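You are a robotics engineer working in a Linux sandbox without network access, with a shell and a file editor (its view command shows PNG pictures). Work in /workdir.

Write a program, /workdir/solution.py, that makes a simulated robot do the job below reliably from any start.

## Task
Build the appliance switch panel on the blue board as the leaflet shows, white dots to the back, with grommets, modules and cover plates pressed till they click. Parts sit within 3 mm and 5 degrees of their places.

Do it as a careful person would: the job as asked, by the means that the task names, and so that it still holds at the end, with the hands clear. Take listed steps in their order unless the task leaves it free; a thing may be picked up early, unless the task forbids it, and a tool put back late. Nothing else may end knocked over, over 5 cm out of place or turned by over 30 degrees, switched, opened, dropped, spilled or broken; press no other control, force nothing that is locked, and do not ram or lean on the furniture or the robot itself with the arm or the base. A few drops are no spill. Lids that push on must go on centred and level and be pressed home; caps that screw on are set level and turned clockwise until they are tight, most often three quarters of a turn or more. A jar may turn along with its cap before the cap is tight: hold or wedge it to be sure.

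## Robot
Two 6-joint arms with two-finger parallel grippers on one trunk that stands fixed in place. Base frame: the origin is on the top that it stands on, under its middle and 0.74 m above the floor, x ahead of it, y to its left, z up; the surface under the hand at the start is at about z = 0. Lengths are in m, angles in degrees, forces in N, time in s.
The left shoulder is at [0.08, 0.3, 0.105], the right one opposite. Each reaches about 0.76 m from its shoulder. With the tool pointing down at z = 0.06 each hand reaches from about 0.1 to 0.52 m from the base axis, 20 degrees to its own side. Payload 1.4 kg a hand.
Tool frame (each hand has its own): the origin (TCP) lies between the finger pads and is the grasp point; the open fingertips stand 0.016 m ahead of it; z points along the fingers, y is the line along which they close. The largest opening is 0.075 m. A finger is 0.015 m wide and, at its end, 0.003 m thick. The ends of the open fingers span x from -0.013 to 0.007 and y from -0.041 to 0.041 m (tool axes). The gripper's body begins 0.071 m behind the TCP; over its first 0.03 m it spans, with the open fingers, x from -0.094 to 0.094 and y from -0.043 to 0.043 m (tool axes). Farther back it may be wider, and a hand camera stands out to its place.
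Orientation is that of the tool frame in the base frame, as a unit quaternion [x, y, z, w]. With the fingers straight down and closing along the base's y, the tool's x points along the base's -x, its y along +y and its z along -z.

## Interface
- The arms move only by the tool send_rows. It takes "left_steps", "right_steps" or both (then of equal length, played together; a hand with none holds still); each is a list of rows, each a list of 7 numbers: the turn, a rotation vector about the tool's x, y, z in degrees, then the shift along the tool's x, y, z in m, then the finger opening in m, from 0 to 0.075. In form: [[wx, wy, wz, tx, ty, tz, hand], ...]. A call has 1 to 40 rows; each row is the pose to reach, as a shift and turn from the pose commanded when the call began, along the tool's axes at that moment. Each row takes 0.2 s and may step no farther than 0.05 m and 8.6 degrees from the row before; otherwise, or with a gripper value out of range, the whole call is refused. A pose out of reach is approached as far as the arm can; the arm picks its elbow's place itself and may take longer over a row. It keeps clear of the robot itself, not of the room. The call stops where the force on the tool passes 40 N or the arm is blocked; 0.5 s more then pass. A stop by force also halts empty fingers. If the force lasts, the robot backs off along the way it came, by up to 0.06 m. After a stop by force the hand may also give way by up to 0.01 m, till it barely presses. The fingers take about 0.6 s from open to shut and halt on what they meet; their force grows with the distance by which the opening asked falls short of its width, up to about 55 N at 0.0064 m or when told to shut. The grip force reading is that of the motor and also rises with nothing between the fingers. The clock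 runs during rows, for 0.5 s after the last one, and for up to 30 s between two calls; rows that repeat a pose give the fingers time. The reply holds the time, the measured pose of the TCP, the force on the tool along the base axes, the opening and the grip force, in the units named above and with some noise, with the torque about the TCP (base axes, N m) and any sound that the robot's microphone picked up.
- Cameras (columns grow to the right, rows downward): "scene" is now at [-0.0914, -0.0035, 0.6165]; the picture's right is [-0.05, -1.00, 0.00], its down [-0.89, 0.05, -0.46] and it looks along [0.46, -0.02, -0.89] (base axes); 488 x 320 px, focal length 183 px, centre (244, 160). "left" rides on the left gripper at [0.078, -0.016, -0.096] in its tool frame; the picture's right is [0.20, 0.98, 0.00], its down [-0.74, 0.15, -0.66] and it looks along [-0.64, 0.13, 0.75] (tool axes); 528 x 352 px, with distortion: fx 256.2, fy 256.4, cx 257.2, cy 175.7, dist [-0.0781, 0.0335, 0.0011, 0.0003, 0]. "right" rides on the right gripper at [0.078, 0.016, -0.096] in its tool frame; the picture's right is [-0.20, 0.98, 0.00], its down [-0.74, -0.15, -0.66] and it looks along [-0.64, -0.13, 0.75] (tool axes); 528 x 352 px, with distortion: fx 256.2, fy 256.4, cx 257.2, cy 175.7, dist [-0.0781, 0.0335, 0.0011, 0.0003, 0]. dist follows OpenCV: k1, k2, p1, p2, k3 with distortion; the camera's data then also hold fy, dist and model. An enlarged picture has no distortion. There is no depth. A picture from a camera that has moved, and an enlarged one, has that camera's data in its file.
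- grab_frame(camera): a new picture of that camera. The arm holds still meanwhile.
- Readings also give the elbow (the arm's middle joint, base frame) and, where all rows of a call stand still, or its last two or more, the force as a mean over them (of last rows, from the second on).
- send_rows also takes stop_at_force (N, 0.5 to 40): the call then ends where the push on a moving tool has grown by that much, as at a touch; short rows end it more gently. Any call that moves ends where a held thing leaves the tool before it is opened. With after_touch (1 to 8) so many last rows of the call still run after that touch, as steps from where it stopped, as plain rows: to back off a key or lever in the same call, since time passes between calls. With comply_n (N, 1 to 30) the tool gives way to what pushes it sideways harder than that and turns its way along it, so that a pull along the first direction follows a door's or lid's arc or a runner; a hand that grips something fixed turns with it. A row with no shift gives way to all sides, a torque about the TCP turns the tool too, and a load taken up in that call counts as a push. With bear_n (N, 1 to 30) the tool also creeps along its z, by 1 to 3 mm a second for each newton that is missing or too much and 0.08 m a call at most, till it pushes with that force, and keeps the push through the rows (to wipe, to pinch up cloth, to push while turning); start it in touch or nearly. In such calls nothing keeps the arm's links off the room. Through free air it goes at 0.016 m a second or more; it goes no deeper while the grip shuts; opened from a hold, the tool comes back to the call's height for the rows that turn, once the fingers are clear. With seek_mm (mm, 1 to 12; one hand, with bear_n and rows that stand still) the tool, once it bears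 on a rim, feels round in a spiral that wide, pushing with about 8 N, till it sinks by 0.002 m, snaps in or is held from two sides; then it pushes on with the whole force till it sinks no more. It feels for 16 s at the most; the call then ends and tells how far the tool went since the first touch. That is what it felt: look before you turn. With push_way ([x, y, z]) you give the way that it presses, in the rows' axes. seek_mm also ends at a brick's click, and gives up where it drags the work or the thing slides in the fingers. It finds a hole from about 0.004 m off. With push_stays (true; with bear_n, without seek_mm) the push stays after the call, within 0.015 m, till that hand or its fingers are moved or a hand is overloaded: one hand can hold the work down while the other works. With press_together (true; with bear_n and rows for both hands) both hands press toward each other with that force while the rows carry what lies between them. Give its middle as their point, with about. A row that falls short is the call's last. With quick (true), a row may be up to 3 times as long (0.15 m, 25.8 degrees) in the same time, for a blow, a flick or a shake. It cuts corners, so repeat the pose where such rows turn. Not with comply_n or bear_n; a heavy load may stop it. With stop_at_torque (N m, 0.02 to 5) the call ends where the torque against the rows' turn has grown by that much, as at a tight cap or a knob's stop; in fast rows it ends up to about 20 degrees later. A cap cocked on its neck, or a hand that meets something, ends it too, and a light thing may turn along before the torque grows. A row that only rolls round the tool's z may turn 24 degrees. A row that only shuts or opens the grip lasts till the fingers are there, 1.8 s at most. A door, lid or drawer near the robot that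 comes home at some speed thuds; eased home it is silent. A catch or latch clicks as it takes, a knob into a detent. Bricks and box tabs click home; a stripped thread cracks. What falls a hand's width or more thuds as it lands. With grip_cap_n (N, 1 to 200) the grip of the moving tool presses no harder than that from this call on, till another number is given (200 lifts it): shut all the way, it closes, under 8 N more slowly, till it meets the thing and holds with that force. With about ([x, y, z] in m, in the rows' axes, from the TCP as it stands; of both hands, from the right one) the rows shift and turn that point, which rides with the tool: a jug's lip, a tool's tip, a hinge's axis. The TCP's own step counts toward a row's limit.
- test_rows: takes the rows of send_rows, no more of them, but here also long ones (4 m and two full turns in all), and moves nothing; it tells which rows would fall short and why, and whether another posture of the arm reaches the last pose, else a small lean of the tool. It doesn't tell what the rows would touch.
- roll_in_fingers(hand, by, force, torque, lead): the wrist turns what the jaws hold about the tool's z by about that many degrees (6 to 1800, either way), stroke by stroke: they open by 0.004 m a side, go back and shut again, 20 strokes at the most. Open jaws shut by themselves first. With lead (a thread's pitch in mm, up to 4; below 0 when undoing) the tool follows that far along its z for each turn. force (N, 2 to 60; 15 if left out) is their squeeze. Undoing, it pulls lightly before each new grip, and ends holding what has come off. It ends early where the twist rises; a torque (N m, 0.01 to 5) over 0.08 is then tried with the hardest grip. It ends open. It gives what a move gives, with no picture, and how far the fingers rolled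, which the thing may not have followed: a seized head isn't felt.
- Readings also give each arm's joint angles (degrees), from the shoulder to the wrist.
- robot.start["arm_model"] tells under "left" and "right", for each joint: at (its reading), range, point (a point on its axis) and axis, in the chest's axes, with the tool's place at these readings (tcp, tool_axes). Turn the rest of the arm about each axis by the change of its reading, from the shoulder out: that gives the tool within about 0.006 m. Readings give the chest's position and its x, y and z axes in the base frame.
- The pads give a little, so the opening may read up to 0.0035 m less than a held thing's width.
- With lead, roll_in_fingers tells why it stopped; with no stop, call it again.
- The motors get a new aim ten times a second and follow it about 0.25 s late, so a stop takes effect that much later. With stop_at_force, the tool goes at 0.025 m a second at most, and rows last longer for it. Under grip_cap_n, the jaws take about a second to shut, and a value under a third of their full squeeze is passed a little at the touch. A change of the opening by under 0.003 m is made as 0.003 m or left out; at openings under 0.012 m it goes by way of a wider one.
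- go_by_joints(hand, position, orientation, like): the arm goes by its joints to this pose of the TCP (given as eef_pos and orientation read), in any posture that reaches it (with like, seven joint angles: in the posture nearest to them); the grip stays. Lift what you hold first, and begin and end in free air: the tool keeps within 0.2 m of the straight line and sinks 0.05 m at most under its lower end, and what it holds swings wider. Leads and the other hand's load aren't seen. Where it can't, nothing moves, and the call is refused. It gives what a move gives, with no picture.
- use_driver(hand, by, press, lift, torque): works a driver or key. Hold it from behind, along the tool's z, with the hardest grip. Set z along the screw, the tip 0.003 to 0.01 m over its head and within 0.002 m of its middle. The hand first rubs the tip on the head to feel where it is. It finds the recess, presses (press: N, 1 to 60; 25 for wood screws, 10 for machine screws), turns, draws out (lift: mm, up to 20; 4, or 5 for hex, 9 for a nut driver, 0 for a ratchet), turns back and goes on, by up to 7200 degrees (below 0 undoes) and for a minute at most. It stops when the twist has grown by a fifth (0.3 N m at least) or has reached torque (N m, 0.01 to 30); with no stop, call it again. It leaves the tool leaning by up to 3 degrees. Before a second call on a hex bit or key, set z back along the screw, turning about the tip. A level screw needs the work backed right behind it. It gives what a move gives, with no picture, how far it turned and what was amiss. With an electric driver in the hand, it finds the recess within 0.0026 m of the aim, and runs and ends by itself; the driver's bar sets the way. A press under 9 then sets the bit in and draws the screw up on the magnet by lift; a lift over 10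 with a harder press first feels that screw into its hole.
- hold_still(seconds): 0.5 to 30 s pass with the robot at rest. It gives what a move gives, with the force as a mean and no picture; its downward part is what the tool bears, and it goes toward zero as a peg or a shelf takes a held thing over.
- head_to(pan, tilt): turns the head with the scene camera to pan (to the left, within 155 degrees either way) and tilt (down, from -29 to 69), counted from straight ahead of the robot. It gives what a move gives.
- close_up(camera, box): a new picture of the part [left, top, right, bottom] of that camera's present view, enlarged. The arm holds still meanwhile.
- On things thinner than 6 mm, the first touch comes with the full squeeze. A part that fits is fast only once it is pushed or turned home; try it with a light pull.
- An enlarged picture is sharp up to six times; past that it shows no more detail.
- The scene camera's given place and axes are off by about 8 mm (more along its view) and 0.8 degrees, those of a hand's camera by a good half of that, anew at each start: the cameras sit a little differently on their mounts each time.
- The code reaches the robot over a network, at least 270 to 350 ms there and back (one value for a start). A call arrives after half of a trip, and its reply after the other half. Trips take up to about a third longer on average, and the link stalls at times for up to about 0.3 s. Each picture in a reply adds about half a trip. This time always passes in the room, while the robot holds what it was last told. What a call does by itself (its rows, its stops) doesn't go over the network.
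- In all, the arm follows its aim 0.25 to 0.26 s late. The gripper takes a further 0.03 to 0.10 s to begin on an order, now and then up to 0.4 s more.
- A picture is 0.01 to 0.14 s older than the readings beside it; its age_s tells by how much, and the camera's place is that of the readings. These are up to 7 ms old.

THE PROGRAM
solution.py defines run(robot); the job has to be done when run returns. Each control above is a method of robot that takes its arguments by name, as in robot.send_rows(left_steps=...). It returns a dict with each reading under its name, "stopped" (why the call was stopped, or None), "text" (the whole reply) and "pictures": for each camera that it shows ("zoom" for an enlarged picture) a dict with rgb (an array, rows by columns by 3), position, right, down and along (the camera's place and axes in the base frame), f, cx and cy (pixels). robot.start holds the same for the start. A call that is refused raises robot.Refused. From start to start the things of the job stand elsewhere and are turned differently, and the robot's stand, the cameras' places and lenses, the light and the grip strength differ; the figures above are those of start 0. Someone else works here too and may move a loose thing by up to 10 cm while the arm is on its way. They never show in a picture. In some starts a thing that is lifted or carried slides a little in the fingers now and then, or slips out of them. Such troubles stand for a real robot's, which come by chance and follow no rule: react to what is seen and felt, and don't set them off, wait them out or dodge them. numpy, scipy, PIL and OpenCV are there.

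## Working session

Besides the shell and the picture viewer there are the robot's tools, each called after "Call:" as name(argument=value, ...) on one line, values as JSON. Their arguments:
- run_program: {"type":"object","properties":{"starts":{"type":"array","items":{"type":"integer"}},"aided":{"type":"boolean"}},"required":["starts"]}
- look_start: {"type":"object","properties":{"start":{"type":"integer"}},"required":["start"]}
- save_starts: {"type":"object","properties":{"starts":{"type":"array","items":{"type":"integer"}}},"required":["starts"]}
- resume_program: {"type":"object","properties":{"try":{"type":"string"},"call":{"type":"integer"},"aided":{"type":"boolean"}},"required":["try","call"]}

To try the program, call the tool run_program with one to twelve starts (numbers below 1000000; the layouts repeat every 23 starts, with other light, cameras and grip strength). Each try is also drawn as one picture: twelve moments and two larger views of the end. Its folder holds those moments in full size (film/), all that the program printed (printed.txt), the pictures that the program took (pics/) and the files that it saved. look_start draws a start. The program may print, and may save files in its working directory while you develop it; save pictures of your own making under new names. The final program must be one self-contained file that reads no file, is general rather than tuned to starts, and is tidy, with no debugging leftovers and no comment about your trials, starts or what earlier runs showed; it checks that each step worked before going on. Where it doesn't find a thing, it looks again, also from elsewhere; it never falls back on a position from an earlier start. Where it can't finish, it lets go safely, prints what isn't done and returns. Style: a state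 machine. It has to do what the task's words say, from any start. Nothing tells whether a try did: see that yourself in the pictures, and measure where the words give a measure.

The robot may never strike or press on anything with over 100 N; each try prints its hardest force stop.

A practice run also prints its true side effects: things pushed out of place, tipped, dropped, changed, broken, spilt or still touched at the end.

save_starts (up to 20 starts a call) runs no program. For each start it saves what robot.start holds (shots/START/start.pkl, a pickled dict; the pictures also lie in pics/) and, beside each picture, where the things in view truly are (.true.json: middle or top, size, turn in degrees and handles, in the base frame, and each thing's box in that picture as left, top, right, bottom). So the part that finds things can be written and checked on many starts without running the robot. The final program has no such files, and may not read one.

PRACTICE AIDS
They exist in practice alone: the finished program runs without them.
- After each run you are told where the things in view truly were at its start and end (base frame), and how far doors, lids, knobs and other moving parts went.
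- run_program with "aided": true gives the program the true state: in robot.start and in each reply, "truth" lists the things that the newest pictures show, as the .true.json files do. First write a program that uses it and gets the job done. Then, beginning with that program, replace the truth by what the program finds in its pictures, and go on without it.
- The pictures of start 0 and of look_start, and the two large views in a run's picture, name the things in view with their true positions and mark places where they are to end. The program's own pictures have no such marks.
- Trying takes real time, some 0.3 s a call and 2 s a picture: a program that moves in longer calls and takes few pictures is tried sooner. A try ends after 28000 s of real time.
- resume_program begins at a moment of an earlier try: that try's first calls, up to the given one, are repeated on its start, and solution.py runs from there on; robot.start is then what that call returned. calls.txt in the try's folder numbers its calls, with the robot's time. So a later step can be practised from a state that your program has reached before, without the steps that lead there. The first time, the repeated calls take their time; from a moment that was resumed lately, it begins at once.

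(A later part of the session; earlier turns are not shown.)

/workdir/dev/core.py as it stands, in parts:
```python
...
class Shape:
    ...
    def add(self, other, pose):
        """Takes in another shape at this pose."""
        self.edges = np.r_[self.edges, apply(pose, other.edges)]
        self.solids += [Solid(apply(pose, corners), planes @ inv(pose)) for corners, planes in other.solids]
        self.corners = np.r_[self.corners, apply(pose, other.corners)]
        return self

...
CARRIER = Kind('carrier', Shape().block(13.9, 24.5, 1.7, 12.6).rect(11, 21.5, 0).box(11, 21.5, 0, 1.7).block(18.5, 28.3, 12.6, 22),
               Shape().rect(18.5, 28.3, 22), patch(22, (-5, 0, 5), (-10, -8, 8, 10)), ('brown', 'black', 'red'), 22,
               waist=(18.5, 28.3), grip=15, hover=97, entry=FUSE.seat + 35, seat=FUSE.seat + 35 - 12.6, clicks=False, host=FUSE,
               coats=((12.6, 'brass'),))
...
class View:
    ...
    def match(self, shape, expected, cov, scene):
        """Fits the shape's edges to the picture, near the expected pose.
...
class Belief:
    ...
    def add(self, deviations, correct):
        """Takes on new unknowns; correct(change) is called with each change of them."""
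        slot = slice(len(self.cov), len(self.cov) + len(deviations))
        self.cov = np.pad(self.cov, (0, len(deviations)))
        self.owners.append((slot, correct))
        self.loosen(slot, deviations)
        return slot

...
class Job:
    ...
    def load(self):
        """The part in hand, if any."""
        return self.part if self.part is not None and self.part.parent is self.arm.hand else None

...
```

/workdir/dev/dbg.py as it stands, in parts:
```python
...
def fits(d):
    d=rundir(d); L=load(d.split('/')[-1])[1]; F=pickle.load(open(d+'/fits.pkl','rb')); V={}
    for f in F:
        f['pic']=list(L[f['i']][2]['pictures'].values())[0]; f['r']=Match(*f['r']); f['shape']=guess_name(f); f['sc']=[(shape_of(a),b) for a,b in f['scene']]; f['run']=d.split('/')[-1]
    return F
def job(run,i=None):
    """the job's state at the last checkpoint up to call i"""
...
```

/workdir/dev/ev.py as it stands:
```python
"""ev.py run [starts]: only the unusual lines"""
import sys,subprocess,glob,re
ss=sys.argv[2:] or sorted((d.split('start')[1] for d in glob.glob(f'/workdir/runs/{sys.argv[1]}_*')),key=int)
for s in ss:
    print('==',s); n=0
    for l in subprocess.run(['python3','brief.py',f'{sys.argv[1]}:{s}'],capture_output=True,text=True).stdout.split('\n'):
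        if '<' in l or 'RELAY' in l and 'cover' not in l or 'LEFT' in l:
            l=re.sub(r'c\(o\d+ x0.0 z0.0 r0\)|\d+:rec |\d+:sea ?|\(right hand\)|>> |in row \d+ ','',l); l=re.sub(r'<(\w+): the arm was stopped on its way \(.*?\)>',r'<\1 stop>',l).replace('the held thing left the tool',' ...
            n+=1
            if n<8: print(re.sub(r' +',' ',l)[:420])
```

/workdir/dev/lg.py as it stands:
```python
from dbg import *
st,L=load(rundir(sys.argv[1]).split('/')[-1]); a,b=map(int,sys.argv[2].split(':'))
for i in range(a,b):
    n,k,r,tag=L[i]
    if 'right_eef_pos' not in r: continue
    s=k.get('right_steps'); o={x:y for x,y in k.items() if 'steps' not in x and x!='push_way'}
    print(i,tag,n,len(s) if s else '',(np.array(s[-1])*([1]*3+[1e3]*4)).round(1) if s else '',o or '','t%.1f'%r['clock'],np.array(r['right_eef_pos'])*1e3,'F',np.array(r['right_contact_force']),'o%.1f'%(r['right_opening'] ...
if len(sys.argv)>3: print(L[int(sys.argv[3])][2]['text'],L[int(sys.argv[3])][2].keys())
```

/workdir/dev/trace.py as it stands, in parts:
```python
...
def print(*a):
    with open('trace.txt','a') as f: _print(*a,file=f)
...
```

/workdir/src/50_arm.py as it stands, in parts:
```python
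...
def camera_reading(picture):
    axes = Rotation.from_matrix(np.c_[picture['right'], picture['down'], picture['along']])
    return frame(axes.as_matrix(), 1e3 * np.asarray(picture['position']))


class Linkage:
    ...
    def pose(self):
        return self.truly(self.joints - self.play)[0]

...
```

```bash
cd /workdir/dev; export OMP_NUM_THREADS=1; python3 lg.py 033:50 120:140; python3 lg.py 033:50 86:98; python3 ev.py 033 48 54 55 57 46 47 51 52 56| cut -c1-330
```

```text
120 align send_rows 3 [ 0.1 -0.2  0.4  0.2 -0.2 -2.8  0. ]  t195.2 [ 317.2 -134.4   45.9] F [-0.3  0.1 -0.6] o24.8 g 52.3 
121 align send_rows 3 [ 0.5 -0.4  0.2 -0.4 -1.2 -2.2  0. ]  t196.6 [ 318.1 -133.8   47.3] F [-0.1 -0.5 -0.4] o24.8 g 52.2 
123 insert send_rows 3 [ 0.2 -0.1  0.1  0.4  0.   5.8  0. ]  t198.9 [ 319.3 -133.1   44.2] F [-0.1  0.2  1. ] o24.8 g 52.4 
124 insert send_rows 3 [-0.3  0.3 -0.   1.2  1.2  2.8  0. ]  t200.4 [ 318.7 -133.7   40.8] F [-0.1  0.5 -0.2] o24.8 g 52.4 
125 insert send_rows 4 [-0.7 -0.2 -0.3 -1.2  1.8  5.1  0. ]  t202.0 [ 317.7 -133.3   39.2] F [0.1 0.8 2.5] o24.8 g 51.9 
127 press send_rows 4 [-1.   0.1 -0.1  0.2  3.1  6.3  0. ]  t204.6 [ 317.5 -133.    38.7] F [ 0.4 -0.2  4.4] o24.8 g 52.4 
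128 press send_rows 4 [-1.1  0.1 -0.   0.4  3.   6.7  0. ]  t206.2 [ 317.1 -132.9   38.2] F [0.2 0.3 8.7] o24.8 g 52.5 
129 press send_rows 4 [-1.2  0.2 -0.   0.7  3.2  6.7  0. ]  t207.9 [ 317.  -132.9   37.9] F [ 0.6  1.2 12.1] o24.1 g 49.8 
130 press send_rows 4 [-1.1  0.1 -0.   0.9  2.9  6.5  0. ]  t209.6 [ 316.8 -132.4   37.3] F [ 2.4  1.  15.4] o24.1 g 49.2 
131 press send_rows 4 [-1.   0.1 -0.1  0.5  3.2  6.8  0. ]  t211.2 [ 316.6 -132.1   37. ] F [ 2.1  1.1 19. ] o24.1 g 50.1 
132 press send_rows 4 [-1.1  0.2 -0.2  0.7  3.1  6.4  0. ]  t212.9 [ 316.  -132.    36.5] F [ 1.   0.9 23.7] o24.1 g 49.1 
133 press send_rows 4 [-1.2  0.1  0.   1.   3.4  6.6  0. ]  t214.5 [ 314.8 -132.6   35.2] F [ 0.4 -0.5 26.1] o24.1 g 49.4 
134 press send_rows 5 [-1.3  0.3  0.   1.8  3.8  7.2  0. ]  t216.4 [ 314.2 -132.9   32.6] F [ 1.4  0.8 29.2] o24.1 g 49.1 
135 press send_rows 4 [-1.   0.2  0.   0.8  1.7  6.9  0. ]  t218.0 [ 314.4 -134.    31.5] F [ 0.5  0.8 31.7] o24.1 g 49.8 
136 press send_rows 5 [-1.3  0.4  0.2  2.7  2.6  8.3  0. ]  t219.9 [ 314.6 -134.4   31. ] F [ 0.8  2.1 37.4] o24.1 g 50.1 
137 press send_rows 5 [-1.5  0.3  0.2  2.5  3.7  9.2  0. ]  t221.1 [ 317.8 -133.9   39.5] F [-0.5 -0.4  1.1] o24.1 g 49.6 stopped in row 3 (right hand): the force on the tool passed its limit at 42 N (the readings are from after the stop); the commanded pose is now the measured one
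138 press send_rows 4 [-1.   0.2  0.   0.5  2.8  6.3  0. ]  t222.8 [ 317.6 -132.8   38.5] F [-0.2  0.5  7.9] o24.1 g 50.6 
139 recover send_rows 4 [ 0.9 -0.7 -0.2 -1.6 -2.5 -5.3  0. ]  t224.5 [ 317.8 -133.    38.9] F [-0.1  0.3  5.2] o24.1 g 49.8 
86 insert send_rows 5 [-0.3  0.2  0.1  0.9  0.3  8.1  0. ]  t138.7 [ 400.  -131.5   49.3] F [0.2 0.2 0.1] o24.1 g 50.7 
87 insert send_rows 3 [-0.5  0.3  0.2  1.6  1.1  5.3  0. ]  t140.2 [ 398.3 -132.6   42.1] F [-1.2  0.6 -0.1] o24.1 g 50.7 
88 insert send_rows 4 [-0.7  0.1 -0.2 -0.2  2.1  4.3  0. ]  t141.8 [ 398.5 -132.4   41.3] F [-0.1  0.9  2.4] o24.1 g 51.0 
90 press send_rows 4 [-1.1 -0.1  0.   0.1  2.3  7.2  0. ]  t144.2 [ 398.4 -132.3   40.8] F [-0.1 -0.2  5.1] o24.1 g 49.9 
91 press send_rows 5 [-1.3  0.1  0.1  0.3  3.4  9.   0. ]  t146.1 [ 398.  -132.1   40.1] F [-0.1  0.6  6.9] o24.1 g 50.9 
92 press send_rows 5 [-1.4  0.1  0.1  0.4  3.7  9.2  0. ]  t147.9 [ 397.9 -131.9   39.7] F [-0.4  0.2 12.8] o24.1 g 50.7 
93 press send_rows 5 [-1.3  0.1  0.1  0.4  3.4  8.9  0. ]  t149.8 [ 397.6 -131.5   39.2] F [-0.3  0.2 15.2] o24.1 g 50.3 
94 press send_rows 5 [-1.3  0.1  0.1  0.3  3.6  9.   0. ]  t151.7 [ 398.1 -131.3   37.5] F [-1.7  0.1 18.6] o24.1 g 50.5 
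95 press send_rows 12 [  5.9  -0.5  -0.3  -2.4 -13.  -37.4   0. ]  t155.0 [ 398.7 -131.7   39.8] F [0.8 1.4 6.2] o24.1 g 50.7 
96 release send_rows 5 [-0. -0. -0.  0.  0.  0. 31.] {'grip_cap_n': 200} t157.0 [ 399.  -130.8   39.6] F [-0.7 -0.7  3.9] o30.4 g 0.0 
97 release send_rows 9 [  0.   -0.    0.   -2.   -0.4 -51.7  31. ]  t159.7 [ 397.2 -131.5   80.6] F [-0.7 -0.4 -0.4] o31.1 g 0.1 
== 48
219 red switch at [ 450. -337. 0.] 236:ali... 243:ins (0.0 -0.3 1.6) <260 stopped : the force on the tool passed its limit at 41 N (the readings are from after the stop)> <PRESS: the red switch does not click> 266:ali.... 279:ins (0.1 0.1 1.5) <297 stopped : the force on the tool passed its limit at 41 N (the readings are from a
== 54
93 black grommet at [ 470. -274. -0.] 108:ali.... 126:ins (0.1 0.6 1.3) <140 stopped : the force on the tool passed its limit at 41 N (the readings are from after the stop)> <PRESS: the black grommet does not click> 157:set 
170 black grommet at [ 179. -121. 0.] c(o26 x0.3 z-0.7 r0) <184 stopped : LEFT-TOOL> <CARRY stop> <RECOVER: the black grommet has slipped out> 186:hun <L192 2.59 t1 @176,-121,7> <L199 2.55 t0 @177,-121,7> 
442 yellow switch at [ 302. -407. 0.] c(o35 x-0.1 z1.8 r0) 460:ali... 465:ins (-0.0 0.1 1.0) SNAP F25 <480 stopped : LEFT-TOOL>
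482 grey blank at [ 382. -283. -0.] c(o35 x0.7 z0.6 r1) 505:ali... 510:ins (0.3 0.2 1.5) SNAP F28 <529 stopped : LEFT-TOOL>
615 white fuse at [ 491. -341. -0.] c(o36 x0.1 z0.8 r0) 636:ali... 642:ins (0.3 0.0 1.6) SNAP F25 <657 stopped : LEFT-TOOL>
771 red carrier at [ 136. -313. -0.] side -90 lean 44 RELAY c(o18 x0.2 z-0.2 r0) 787:set 
795 red carrier at [ 180. -480. 0.] side 180 lean 10 c(o28 x-1.5 z-1.2 r0) 810:ali... 816:ins (0.7 0.3 1.9) F5 <826 stopped : LEFT-TOOL> (-0.4 -0.1 0.2)
== 55
157 steel yoke at [158. 77. 0.] c(o49 x1.0 z-0.8 r0) 181:ali... 186:ins (-0.1 -0.3 0.2) F5 <194 stopped : LEFT-TOOL> (-0.1 -0.1 0.1)
197 steel yoke at [268. 105. -0.] lean 6 c(o49 x0.9 z-0.5 r0) 220:ali... 224:ins (-0.5 0.5 0.2) F6 <235 stopped : LEFT-TOOL> (-0.3 0.4 -0.2)
403 grey blank at [ 368. -286. -0.] <413 stopped : the force on the tool passed its limit at 40 N (the readings are from after the stop)> <GRASP: the grey blank does not come up> <416 stopped : LEFT-TOOL> <CARRY stop> <RECOVER: the grey blank has slipped out> 418:hun <L424 2.19 t0 @325,-308,15> <L432 2.07 t0 @326,-309,16> 
434 grey blank at [ 326. -309. -0.] lean 6 c(o35 x-0.9 z-0.0 r0) 452:ali... 458:ins (0.2 0.3 1.2) SNAP F18 <471 stopped : LEFT-TOOL>
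518 white fuse at [ 279. -447. 0.] side 180 lean 10 c(o35 x0.1 z0.4 r0) 538:ali... 543:ins (0.1 0.1 1.7) SNAP F27 <558 stopped : LEFT-TOOL>
642 black carrier at [ 229. -284. -0.] c(o28 x-0.0 z0.7 r1) 658:ali... 663:ins (0.3 -0.1 0.3) F7 <672 stopped : LEFT-TOOL> (-0.1 -0.2 0.1)
756 brass cover at [530. 75. -0.] lean 10 RELAY LEFT 782:set 793:swa 
== 57
111 black grommet at [ 407. -290. 0.] 127:ali... 136:ins (0.1 0.4 0.9) SNAP POP <PRESS: the black grommet does not click> 154:ali... 159:ins (-0.1 -0.1 0.9) <172 stopped : the force on the tool passed its limit at 42 N (the readings are from after the stop)> <PRESS: the black grommet does not click> 178:ali... 186:ins (-0.5 0.4 
502 blue switch at [ 431. -466. 0.] <APPROACH: the blue switch is not where it was> 
745 white fuse at [ 364. -423. 0.] <757 stopped : the force on the tool passed its limit at 40 N (the readings are from after the stop)> c(o39 x0.4 z-0.1 r3) 765:ali... 771:ins (-0.0 0.1 1.3) SNAP F23
== 46
203 black grommet at [ 117. -366. 0.] side -59 lean 29 RELAY <209 OOR: row 4 (row 4: the arm would meet the robot's body; short by 0.003 m and 0.0 degrees)> c(o25 x-0.1 z-0.1 r0) 220:set 
490 blue switch at [ 468. -415. 0.] c(o41 x-0.1 z-1.3 r0) <506 stopped : LEFT-TOOL> <CARRY stop> <RECOVER: the blue switch has slipped out> 508:hun <L514 2.00 t79 1.82 t88 @452,-384,17> <L521 1.90 t79 @453,-383,17> 
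522 blue switch at [ 457. -402. 14.] side -90 lean 45 RELAY FALLEN t79 w27 pick34 put45 ->t0 [ 420. -360.] <APPROACH: the fingers meet something at the blue switch> 
530 blue switch at [ 456. -403. 17.] side 90 lean 45 RELAY FALLEN t80 w27 pick35 put45 ->t0 [ 240. -450.] c(o26 x-0.3 z-0.1 r1) 552:set 562:hun <L569 1.92 t1 1.73 t12 1.73 t6 @242,-449,19> <L576 2.16 t0 @240,-450,20> 
752 white fuse at [ 322. -491. 0.] side 180 lean 10 c(o41 x0.0 z-1.0 r0) 770:ali... 776:ins (2.6 1.0 19.6) <INSERT: the white fuse has jammed> 788:ali... 794:ins (0.1 0.1 1.2) SNAP F24
892 brown carrier at [ 150. -269. -0.] lean 19 RELAY c(o28 x0.0 z-0.5 r1) 907:set 
== 47
200 steel yoke at [283. 61. -0.] c(o49 x0.6 z-0.6 r1) 221:ali... 230:ins (-0.4 0.5 0.5) F6 <238 stopped : LEFT-TOOL> (-0.2 0.2 0.1)
241 red switch at [ 391. -341. 0.] side 180 c(o35 x-0.3 z1.1 r0) 260:ali... 266:ins (0.0 0.2 1.3) SNAP F20 <284 stopped : LEFT-TOOL>
333 blue switch at [ 457. -332. -0.] c(o41 x0.2 z-1.6 r0) 350:ali.. 356:ali... 363:ins (0.1 -0.4 2.2) SNAP F18 <376 stopped : LEFT-TOOL>
426 grey blank at [ 371. -292. -0.] c(o35 x0.1 z0.3 r0) 446:ali.... 458:ins (0.5 -0.1 1.5) SNAP F15 <473 stopped : LEFT-TOOL>
475 white fuse at [ 306. -294. 0.] <APPROACH: the white fuse is not where it was> 
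621 brown carrier at [ 139. -397. 0.] side 180 c(o28 x-0.1 z0.2 r0) 637:ali... 648:ins (-0.5 -0.1 0.0) F5 <657 stopped : LEFT-TOOL> (0.5 -0.1 -0.0)
662 black carrier at [ 145. -176. -0.] lean 10 c(o28 x-0.3 z-1.1 r0) 677:ali... 686:ins (-0.4 0.2 0.9) F6 <695 stopped : LEFT-TOOL> (-0.4 -0.2 -0.1)
== 51
283 green switch at [ 292. -265. -0.] c(o35 x-0.2 z0.5 r0) 299:ali... 304:ins (-0.1 2.2 19.6) <INSERT: the green switch has jammed> 316:ali... 321:ins (-0.2 0.5 1.4) SNAP F22
338 blue switch at [ 285. -497. 0.] side 180 c(o41 x0.2 z-1.1 r0) 354:ali... 360:ins (0.3 2.8 2.4) <INSERT: the blue switch has jammed> 375:ali... 384:ins (0.3 0.7 2.0) SNAP F28
== 52
148 steel yoke at [128. -33. 0.] c(o50 x-0.3 z-0.5 r1) 164:ali... 168:ins (0.1 -0.6 0.1) F4 <179 stopped : LEFT-TOOL> (0.2 -0.1 -0.1)
182 steel yoke at [246. 104. -0.] <APPROACH: the steel yoke is not where it was> 
379 blue switch at [ 476. -441. -0.] side 180 <393 stopped : LEFT-TOOL> c(o35 x0.1 z0.7 r1) 401:ali... 409:ins (2.1 -0.2 20.2) <INSERT: the blue switch has jammed> 420:ali... 425:ins (0.3 0.5 1.8) SNAP F25
445 yellow switch at [ 304. -404. 0.] 459:ali... 464:ins (-0.3 -0.8 2.4) SNAP F18 <480 stopped : LEFT-TOOL>
572 white fuse at [ 386. -428. 0.] 589:ali... 594:ins (-0.1 0.1 1.5) SNAP F19 <608 stopped : LEFT-TOOL>
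693 black carrier at [ 145. -172. -0.] lean 10 c(o28 x-0.0 z-1.1 r1) 708:ali... 713:ins (-0.2 -0.1 1.7) F6 <724 stopped : LEFT-TOOL> (0.3 0.8 0.3)
== 56
156 steel yoke at [174. 41. -0.] c(o50 x0.1 z-0.8 r0) 172:ali... 182:ins (-0.5 0.1 -0.0) F6 <190 stopped : LEFT-TOOL> (-0.3 -0.1 0.3)
231 red switch at [ 404. -342. 0.] c(o35 x-0.1 z0.5 r0) 255:ali... 260:ins (0.3 0.4 1.2) SNAP F25 <276 stopped : LEFT-TOOL>
490 white fuse at [ 308. -469. -0.] side 180 lean 10 c(o40 x-0.1 z-1.2 r0) <505 stopped : LEFT-TOOL> <CARRY stop> <RECOVER: the white fuse has slipped out> 507:hun <L514 1.97 t86 1.83 t80 @453,-471,12> <L521 2.19 t85 @453,-467,13> 
522 white fuse at [ 440. -456. 11.] side 33 lean 89 RELAY FALLEN t85 w42 pick5 put30 ->t60 [ 332. -447.] c(o41 x-1.2 z-0.6 r1) 540:set 551:hun <L558 2.05 t86 1.99 t106 1.97 t117 @339,-432,12> <L565 2.07 t86 2.07 t79 2.06 t66 @340,-431,11> 
566 white fuse at [ 332. -447. 10.] side 180 lean 59 RELAY FALLEN t87 w42 pick27 put45 ->t15 [ 332. -447.] c(o41 x-1.1 z0.0 r0) 586:set 595:hun <L603 2.29 t0 2.14 t0 @336,-449,15> <L610 2.28 t0 2.21 t0 @337,-449,17> 
616 white fuse at [ 338. -450. -0.] c(o35 x-0.0 z0.5 r0) 634:ali... 640:ins (0.2 0.2 1.4) SNAP F21 <655 stopped : LEFT-TOOL>
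812 red carrier at [ 149. -279. -0.] side 180 lean 37 RELAY c(o28 x-0.3 z0.2 r0) 829:set 
```

```bash
cd /workdir/dev; export OMP_NUM_THREADS=1; python3 sh.py 033:50 3 0.8 110:124 126:129 140:147; python3 - <<'E'
from dbg import *
for i in (62,640):
    J=job('033:49',i)
    print([(str(t),t.found,t.pose[:2,3].round().tolist()) for t in J.world.things if t.kind is CARRIER])
for f in fits('033:49'):
    if f['shape']=='carrier' and f['i']<690 and 'identify' in f['by'] : 
        cam=camera_reading(f['pic']); print(f['i'],f['by'],(cam@f['r'].pose)[:3,3].round(),'%.2f %.2f'%(f['r'].support,f['r'].share))
E
```

```text
7
[('brown carrier', False, [0.0, 0.0]), ('black carrier', False, [0.0, 0.0]), ('red carrier', False, [0.0, 0.0])]
[('brown carrier', True, [295.0, 280.0]), ('black carrier', True, [165.0, -156.0]), ('red carrier', True, [209.0, -312.0])]
20 identify<discover [ 182. -177.   -2.] 0.83 1.00
21 identify<discover [259.  34.  12.] 0.64 1.00
22 identify<discover [262.   7.  16.] 0.55 1.00
23 identify<discover [278.   7. -11.] 0.46 1.00
33 identify<discover [ 215. -340.   -5.] 0.90 1.00
34 identify<discover [ 236. -409.    0.] 0.86 0.55
62 identify<discover [294. 280.  12.] 0.41 0.75
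63 identify<discover [308. 289.   0.] 0.57 0.86
664 identify<discover [308. 278. -12.] 0.59 1.00
665 identify<discover [293. 279. -11.] 0.40 1.00
672 identify<discover [418. 268.   4.] 0.44 1.00
673 identify<discover [300. 268.   2.] 0.38 1.00
```

View /workdir/pics/m.png

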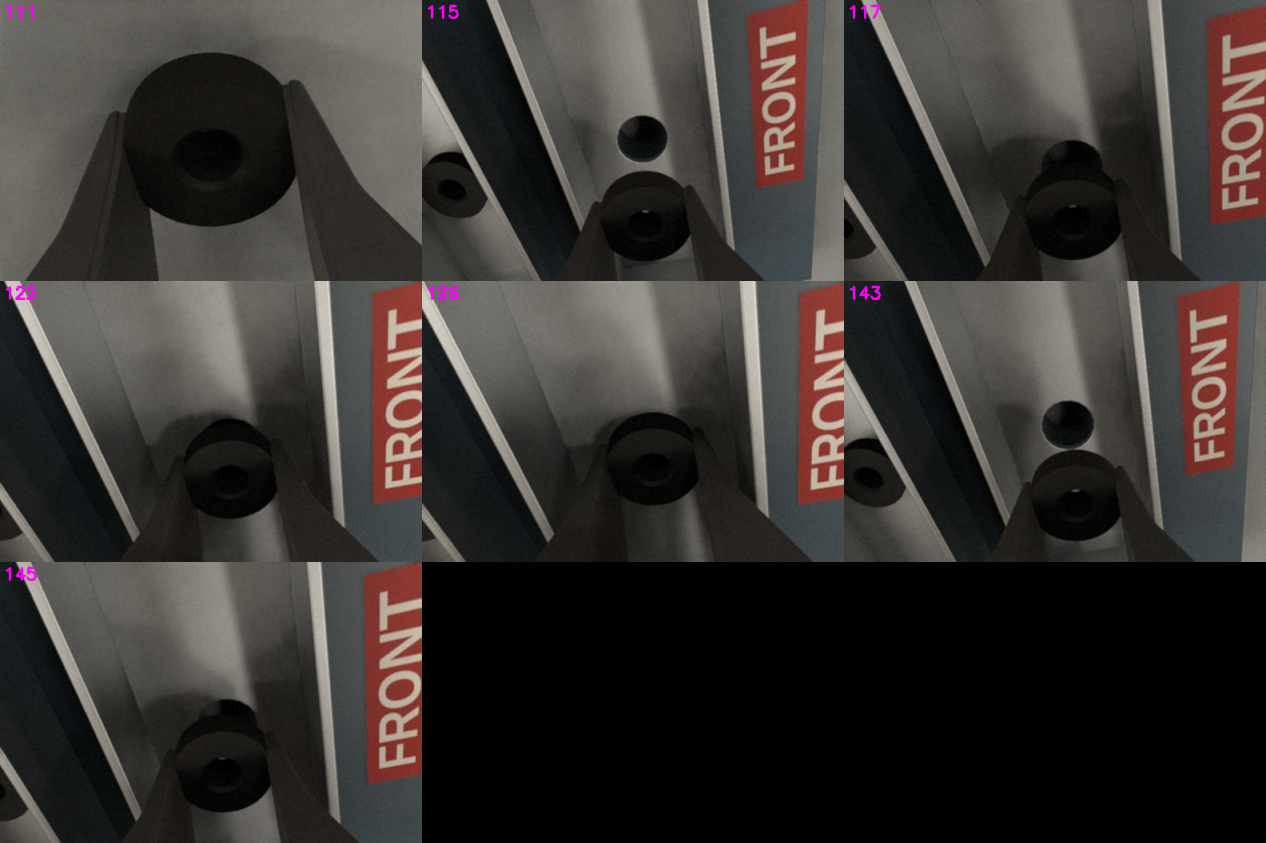

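```bash
cd /workdir/dev; export OMP_NUM_THREADS=1; python3 brief.py 033:57 111 400 | sed 's/(right hand): the force on the tool passed its limit//g; s/(the readings are from after the stop)//g; s/c(o2[0-9] x0.0 z0.0 r0)//g' | cut -c1-1600; python3 brief.py 033:48 219 360 | sed 's/(right hand): the force on the tool passed its limit//g; s/(the readings are from after the stop)//g' | cut -c1-1200; python3 lg.py 033:57 137:150;  python3 lg.py 033:48 245:262
```

```text
111 black grommet at [ 407. -290. 0.]  127:ali... 136:ins (0.1 0.4 0.9) SNAP POP <PRESS: the black grommet does not click> 150:rec 151:sea  154:ali... 159:ins (-0.1 -0.1 0.9) <>> 172 stopped in row 3  at 42 N > <PRESS: the black grommet does not click> 174:rec 175:sea  178:ali... 186:ins (-0.5 0.4 0.9) <>> 198 stopped in row 4  at 40 N > <PRESS: the black grommet does not click> 200:rec 201:sea  204:ali... 209:ins (-0.4 0.0 0.9) <>> 221 stopped in row 3  at 41 N > <PRESS: the black grommet does not click> 223:rec 224:sea  227:ali... 237:ins (-0.3 0.7 0.9) <>> 249 stopped in row 3  at 40 N > <PRESS: the black grommet does not click> 251:rec 252:sea  255:ali... 261:ins (-0.1 -0.0 0.9) <>> 273 stopped in row 3  at 42 N > <PRESS: the black grommet does not click> 275:rec 276:sea  279:ali... 285:ins (-0.0 -0.1 1.0) <>> 298 stopped in row 4  at 40 N > <PRESS: the black grommet does not click> 300:rec 301:sea  304:ali... 314:ins (-0.4 0.6 0.9) <>> 325 heard: snap | stopped in row 3  at 41 N (the readings are from after th> F37
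332 steel yoke at [127. 45. 0.] c(o50 x0.0 z-0.1 r0) 350:ali... 355:ins (-0.2 0.1 0.1) F10 (-0.2 -0.1 0.3)
368 steel yoke at [263. 84. -0.] c(o50 x1.0 z0.3 r0) 384:ali... 390:ins (-0.2 0.0 0.5)

219 red switch at [ 450. -337. 0.] c(o41 x0.0 z0.0 r0) 236:ali... 243:ins (0.0 -0.3 1.6) <>> 260 stopped in row 2  at 41 N > <PRESS: the red switch does not click> 262:rec 263:sea c(o41 x0.0 z0.0 r0) 266:ali.... 279:ins (0.1 0.1 1.5) <>> 297 stopped in row 2  at 41 N > <PRESS: the red switch does not click> 299:rec 300:sea c(o41 x0.0 z0.0 r0) 303:ali... 308:ins (0.1 -0.3 1.8) <>> 327 stopped in row 2  at 41 N > <PRESS: the red switch does not click> 329:rec 330:sea c(o41 x0.0 z0.0 r0) 333:ali... 338:ins (-0.1 0.0 1.7) SNAP F13
355 green switch at [ 309. -270. 0.]
137 insert send_rows 3 [-0.3  0.1 -0.2 -0.4  0.5  3.6  0. ]  t207.2 [ 271.2 -123.4   43.2] F [ 0.5  0.8 -1.2] o25.0 g 49.2 
138 insert send_rows 3 [-0.1  0.3  0.3  0.2  0.5  2.3  0. ]  t208.8 [ 271.  -122.9   41.3] F [-0.2 -0.2  0.6] o25.0 g 48.7 
139 insert send_rows 3 [ 0.3  0.1  0.3  0.8 -0.   0.4  0. ]  t210.2 [ 271.2 -123.1   41.3] F [-0.1  0.6  3.5] o25.0 g 49.1 
140 insert send_rows 3 [ 0.1  0.2 -0.1  0.8  0.1  0.4  0. ]  t211.7 [ 271.  -123.2   41.3] F [-0.2 -0.1  2.2] o25.0 g 49.0 
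141 insert send_rows 3 [-0.6 -0.3 -0.1 -1.4  0.8  0.2  0. ]  t213.2 [ 270.6 -122.8   41.2] F [ 0.2 -0.4  1.3] o25.0 g 49.1 
143 press send_rows 4 [-0.6  0.2 -0.2  0.1  2.   4.1  0. ]  t215.7 [ 270.5 -122.6   40.9] F [0.1 1.1 5.5] o25.0 g 49.4 
144 press send_rows 4 [-0.8  0.1  0.   0.6  2.3  5.6  0. ]  t217.4 [ 269.6 -121.8   40.5] F [ 0.1 -0.1  8.5] o25.0 g 48.4 
145 press send_rows 4 [-0.9  0.2  0.   0.1  3.2  5.7  0. ]  t219.1 [ 269.4 -121.9   40. ] F [-0.1 -0.1 11.8] o25.0 g 48.6 
146 press send_rows 4 [-0.9  0.3  0.   1.   2.2  5.7  0. ]  t220.7 [ 269.2 -122.2   39.6] F [ 1.2 -0.1 16.5] o25.0 g 49.3 
147 press send_rows 4 [-0.7  0.2 -0.   1.6  2.5  5.6  0. ]  t222.4 [ 269.6 -122.3   39.1] F [-0.1  0.2 22. ] o25.0 g 48.5 
148 press send_rows 4 [-0.7  0.3 -0.1  1.1  1.6  5.6  0. ]  t224.1 [ 268.4 -122.3   38.2] F [ 2.5  1.4 23. ] o25.0 g 48.5 
149 press send_rows 10 [  4.1  -1.4  -0.3  -4.5  -9.3 -28.2   0. ]  t227.0 [ 270.1 -122.7   40.9] F [1.1 1.2 3.4] o25.0 g 48.4 
245 insert send_rows 3 [-0.3  0.2 -0.   0.6  0.4  5.   0. ]  t369.1 [360.9 -76.   89.8] F [0.8 2.  0. ] o41.0 g 55.7 
246 insert send_rows 3 [-0.2  0.1 -0.   0.  -0.   4.1  0. ]  t370.6 [360.7 -76.1  86.8] F [-1.3 -0.8  0.5] o41.0 g 56.1 
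247 insert send_rows 4 [ 0.  -0.1 -0.  -0.2 -0.1  6.7  0. ]  t372.2 [360.9 -75.6  81. ] F [0.8 0.3 2.2] o41.0 g 56.2 
248 insert send_rows 4 [-0.9  0.2 -0.2 -0.6  2.3  3.6  0. ]  t373.9 [360.5 -75.1  80.8] F [ 1.4 -0.6  3.7] o41.0 g 56.0 
250 press send_rows 4 [-1.   0.1 -0.2 -0.6  1.9  6.6  0. ]  t376.7 [360.2 -75.   80.2] F [ 0.6 -0.6  6.4] o41.0 g 56.1 
251 press send_rows 5 [-1.2  0.3  0.  -0.1  2.4  9.1  0. ]  t378.5 [360.1 -75.1  79.5] F [ 0.1 -0.3  7.7] o41.0 g 55.7 
252 press send_rows 5 [-1.1  0.2  0.   0.3  2.3  9.2  0. ]  t380.4 [360.1 -75.2  79. ] F [ 0.  -0.1 11.6] o41.0 g 56.0 
253 press send_rows 5 [-1.2  0.3 -0.1  0.4  2.2  8.9  0. ]  t382.2 [359.5 -74.5  78.8] F [ 0.  -0.5 16.3] o40.9 g 55.6 
254 press send_rows 5 [-1.3  0.1 -0.1 -0.4  3.   8.7  0. ]  t384.0 [359.4 -74.5  78.3] F [ 1.8  0.1 20.4] o40.9 g 54.9 
255 press send_rows 5 [-1.2  0.3 -0.   0.5  2.3  8.9  0. ]  t385.8 [358.7 -73.7  77.6] F [ 0.4  0.6 23.5] o40.9 g 55.1 
256 press send_rows 5 [-1.3  0.2  0.  -0.5  3.   9.2  0. ]  t387.7 [357.9 -75.   75.9] F [ 1.6  2.4 26.8] o40.9 g 55.3 
257 press send_rows 5 [-1.4  0.6 -0.1  2.2  3.   9.9  0. ]  t389.6 [357.2 -75.1  71.9] F [ 0.6  1.2 28.4] o40.9 g 55.8 
258 press send_rows 5 [-1.1  0.3  0.   0.6  1.7 10.1  0. ]  t391.4 [357.2 -75.   71.3] F [ 1.6  0.3 34.4] o40.9 g 55.0 
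259 press send_rows 5 [-1.5  0.3 -0.   0.6  2.4 10.9  0. ]  t393.3 [357.3 -74.9  70.8] F [ 1.3  1.  38.4] o40.9 g 54.8 
260 press send_rows 6 [-1.8  0.3  0.   1.3  2.9 12.7  0. ]  t394.5 [360.  -75.8  80.7] F [0.1 1.2 4.3] o41.0 g 55.8 stopped in row 2 (right hand): the force on the tool passed its limit at 41 N (the readings are from after the stop); the commanded pose is now the measured one
261 press send_rows 5 [-1.2  0.3  0.  -0.1  2.4  8.5  0. ]  t396.3 [360.  -75.7  80. ] F [1.4 1.2 8.2] o40.9 g 55.2 
```

```bash
cd /workdir/dev; export OMP_NUM_THREADS=1; cat > pr.py <<'E'
import re,glob,sys,pickle,numpy as np
np.set_printoptions(precision=1,suppress=True,linewidth=200)
R=[]
for d in sorted(glob.glob('/workdir/runs/0*/trace.txt')):
    run=d.split('/')[-2]
    if int(run[:3])<int(sys.argv[1]): continue
    s,log=pickle.load(open(d.replace('trace.txt','log.pkl'),'rb'))
    kind=None; w=None; c=None
    for l in open(d):
        m=re.match(r'\[(\d+) t\d+\] (\w+) *(.*)',l); ww=re.match(r' +(\d+) \[(.*?)\]',l)
        if ww: w=[float(x) for x in ww[2].split()]
        if not m: continue
        if m[2]=='approach': kind=m[3].split()[1]; c=None
        if m[2]=='carry' and c is None: c=[float(x) for x in re.findall(r'-?[\d.]+',m[3])]
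        if m[2]=='press' and kind not in('yoke','carrier'):
            i=int(m[1]); F=[]; snap=None
            while i<len(log) and log[i][3]=='press':
                r=log[i][2]; F.append(r['right_contact_force'])
                if 'snap' in str(r.get('heard')) and snap is None: snap=max(f[2] for f in F)
                i+=1
            R.append((run,int(m[1]),kind,snap,w,c,F))
pickle.dump(R,open('/tmp/pr.pkl','wb'))
for kinds in (('grommet',),('switch','blank','fuse'),('cover',)):
    A=[r for r in R if r[2] in kinds]; ok=[r for r in A if r[3]]
    print(kinds,len(A),len(ok),'snap pct',np.percentile([r[3] for r in ok],[0,10,50,90,100]))
    t=np.array([np.hypot(*r[4][:2]) for r in ok]); f=np.array([r[3] for r in ok]); print(' tilt pct',np.percentile(t,[10,50,90,100]),'corr',np.corrcoef(t,f)[0,1].round(2))
    seen=set()
    for r in A:
        if (not r[3] or r[3]>33) and (r[0] not in seen or r[3]): seen.add(r[0]); print('  ',r[0],r[1],r[3],np.array(r[4]),np.array(r[5]))
E
python3 pr.py 27; python3 - <<'E'
import pickle,collections
R=pickle.load(open('/tmp/pr.pkl','rb')); D=collections.defaultdict(list)
for r in R: D[r[0]].append('%s%s'%(r[2][0],'%d'%r[3] if r[3] else 'X'))
for k,v in D.items():
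    if k>'029': print(k,' '.join(v[:22]))
E
```

```text
('grommet',) 117 80 snap pct [ 8.8 12.  18.6 26.6 37.1]
 tilt pct [0.1 0.2 0.4 0.7] corr 0.16
   033_start50 127 None [ 0.5 -0.2 -0.  -0.3  0.7  0.9] [24.8  0.   0.   0.   0.   0.   0. ]
   033_start53 124 None [-0.1  0.1 -0.1 -0.2 -0.2  1.3] [26.2  0.   0.   0.   0.   0.   0. ]
   033_start54 130 None [-0.  -0.2  0.2  0.1  0.6  1.3] [25.9  0.   0.   0.   0.   0.   0. ]
   033_start57 162 None [ 0.1  0.2 -0.2 -0.1 -0.1  0.9] [25.  0.  0.  0.  0.  0.  0.]
   033_start57 317 37.1 [ 0.5 -0.3  0.1 -0.4  0.6  0.9] [25.  0.  0.  0.  0.  0.  0.]
('switch', 'blank', 'fuse') 228 224 snap pct [13.4 16.8 21.8 26.8 30.4]
 tilt pct [0.1 0.3 0.5 3.6] corr 0.02
   029_start37 293 None [ 1.6 -2.9  0.1  0.8  0.7  1.8] [35.1  0.   0.3 -0.2  0.8 -0.1  0.3]
   033_start48 250 None [-0.1  0.1 -0.   0.  -0.3  1.6] [41.  0.  0.  0.  0.  0.  0.]
('cover',) 50 50 snap pct [ 8.2 11.8 17.9 23.8 27.4]
 tilt pct [0.1 0.2 0.4 1.8] corr -0.16
029_start23 g13
029_start27 g14 g11 s27 s18 s15 s26 b17 f23 f25 f20 c15 c17
029_start28 g11 g8 s21 s19 s18 s19 b21 f14 f22 f18 c20 c13
029_start29 g15 g14
029_start31 g16 g15 s18 s22 s26 s26 b19 f25 f20 f20 c13 c19
029_start35 g26 g18 s22 s29 s17 s25 b25 f21 f25 f27 c23 c14
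029_start37 g18 g11 s23 sX s18 s21 s16 b14 f22 f27 f25 c16 c16 c8 c15 c20 c20
029_start38 g21 g15 s24 s20 s19 s19 b16 f25 f27 f22
029_start39 g19 g13 s19 s19 s25 s17 b26 f18 f26 f25 c13 c16
029_start40 g25 g18 s18 s18 s25 s24 b22 f22 f27 f20 c9 c19
029_start41 g15 g21 s20 s17 s20 s17 b21 f23 f15 f24 c20 c27
029_start42 g19 g23 s24 s15 s23 s21 b23 f29 f23 f28 c17 c22
030_start15 g15 g14 s26 s20 s16 s23 b23 f20 f22 f23
030_start23 g15
030_start3 g24 g27
030_start9 g18 g14 s19 s24 s27 s18 b21 f18 f16 f24 c20 c24
032_start15 g12 g10 s22 s19 s20 s23 b19 f18 f21 f22 c22 c21
032_start23 g23 g14 s15 s23 s19 s19 b21 f28 f22 f16 c17 c23
032_start3 g25 g27 s21 s25 s27 s20 b18 f27 f18 f24 c11 c15
032_start7 g28 g12 s16 s25 s20 s14 b18 f20 f22 f24 c25 c17
033_start46 g14 g22 s22 s18 s18 s21 b14 f21 f23 f25 c18 c21
033_start47 g19 g26 s19 s22 s18 s23 b15 f19 f22 f18 c12 c23
033_start48 g22 g18 sX sX sX s13 s19 s20 s23 b22 f23 f24 f20 c15 c25
033_start49 g21 g10 s26 s27 s26 s23 b26 f23 f19 f25
033_start50 g18 gX gX gX gX gX gX gX gX gX gX gX gX gX gX gX
033_start51 g21 g26 s19 s21 s28 s16 b22 f19 f18 f16 c13 c9
033_start52 g16 g21 s22 s21 s25 s17 b29 f21 f19 f25 c20 c22
033_start53 g14 gX gX gX gX gX gX gX gX gX gX gX gX gX gX gX
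033_start54 g22 gX g21 s18 s23 s22 s24 b27 f18 f25 f25 c10 c16
033_start55 g15 g25 s18 s17 s27 s17 b17 f24 f27 f22 c19 c22
033_start56 g28 g28 s25 s20 s22 s24 b24 f18 f20 f24 c14 c19
033_start57 g18 g23 gX gX gX gX gX gX g37 s15 s28 s22 s21 b19 f25 f17 f22 c22 c10
```

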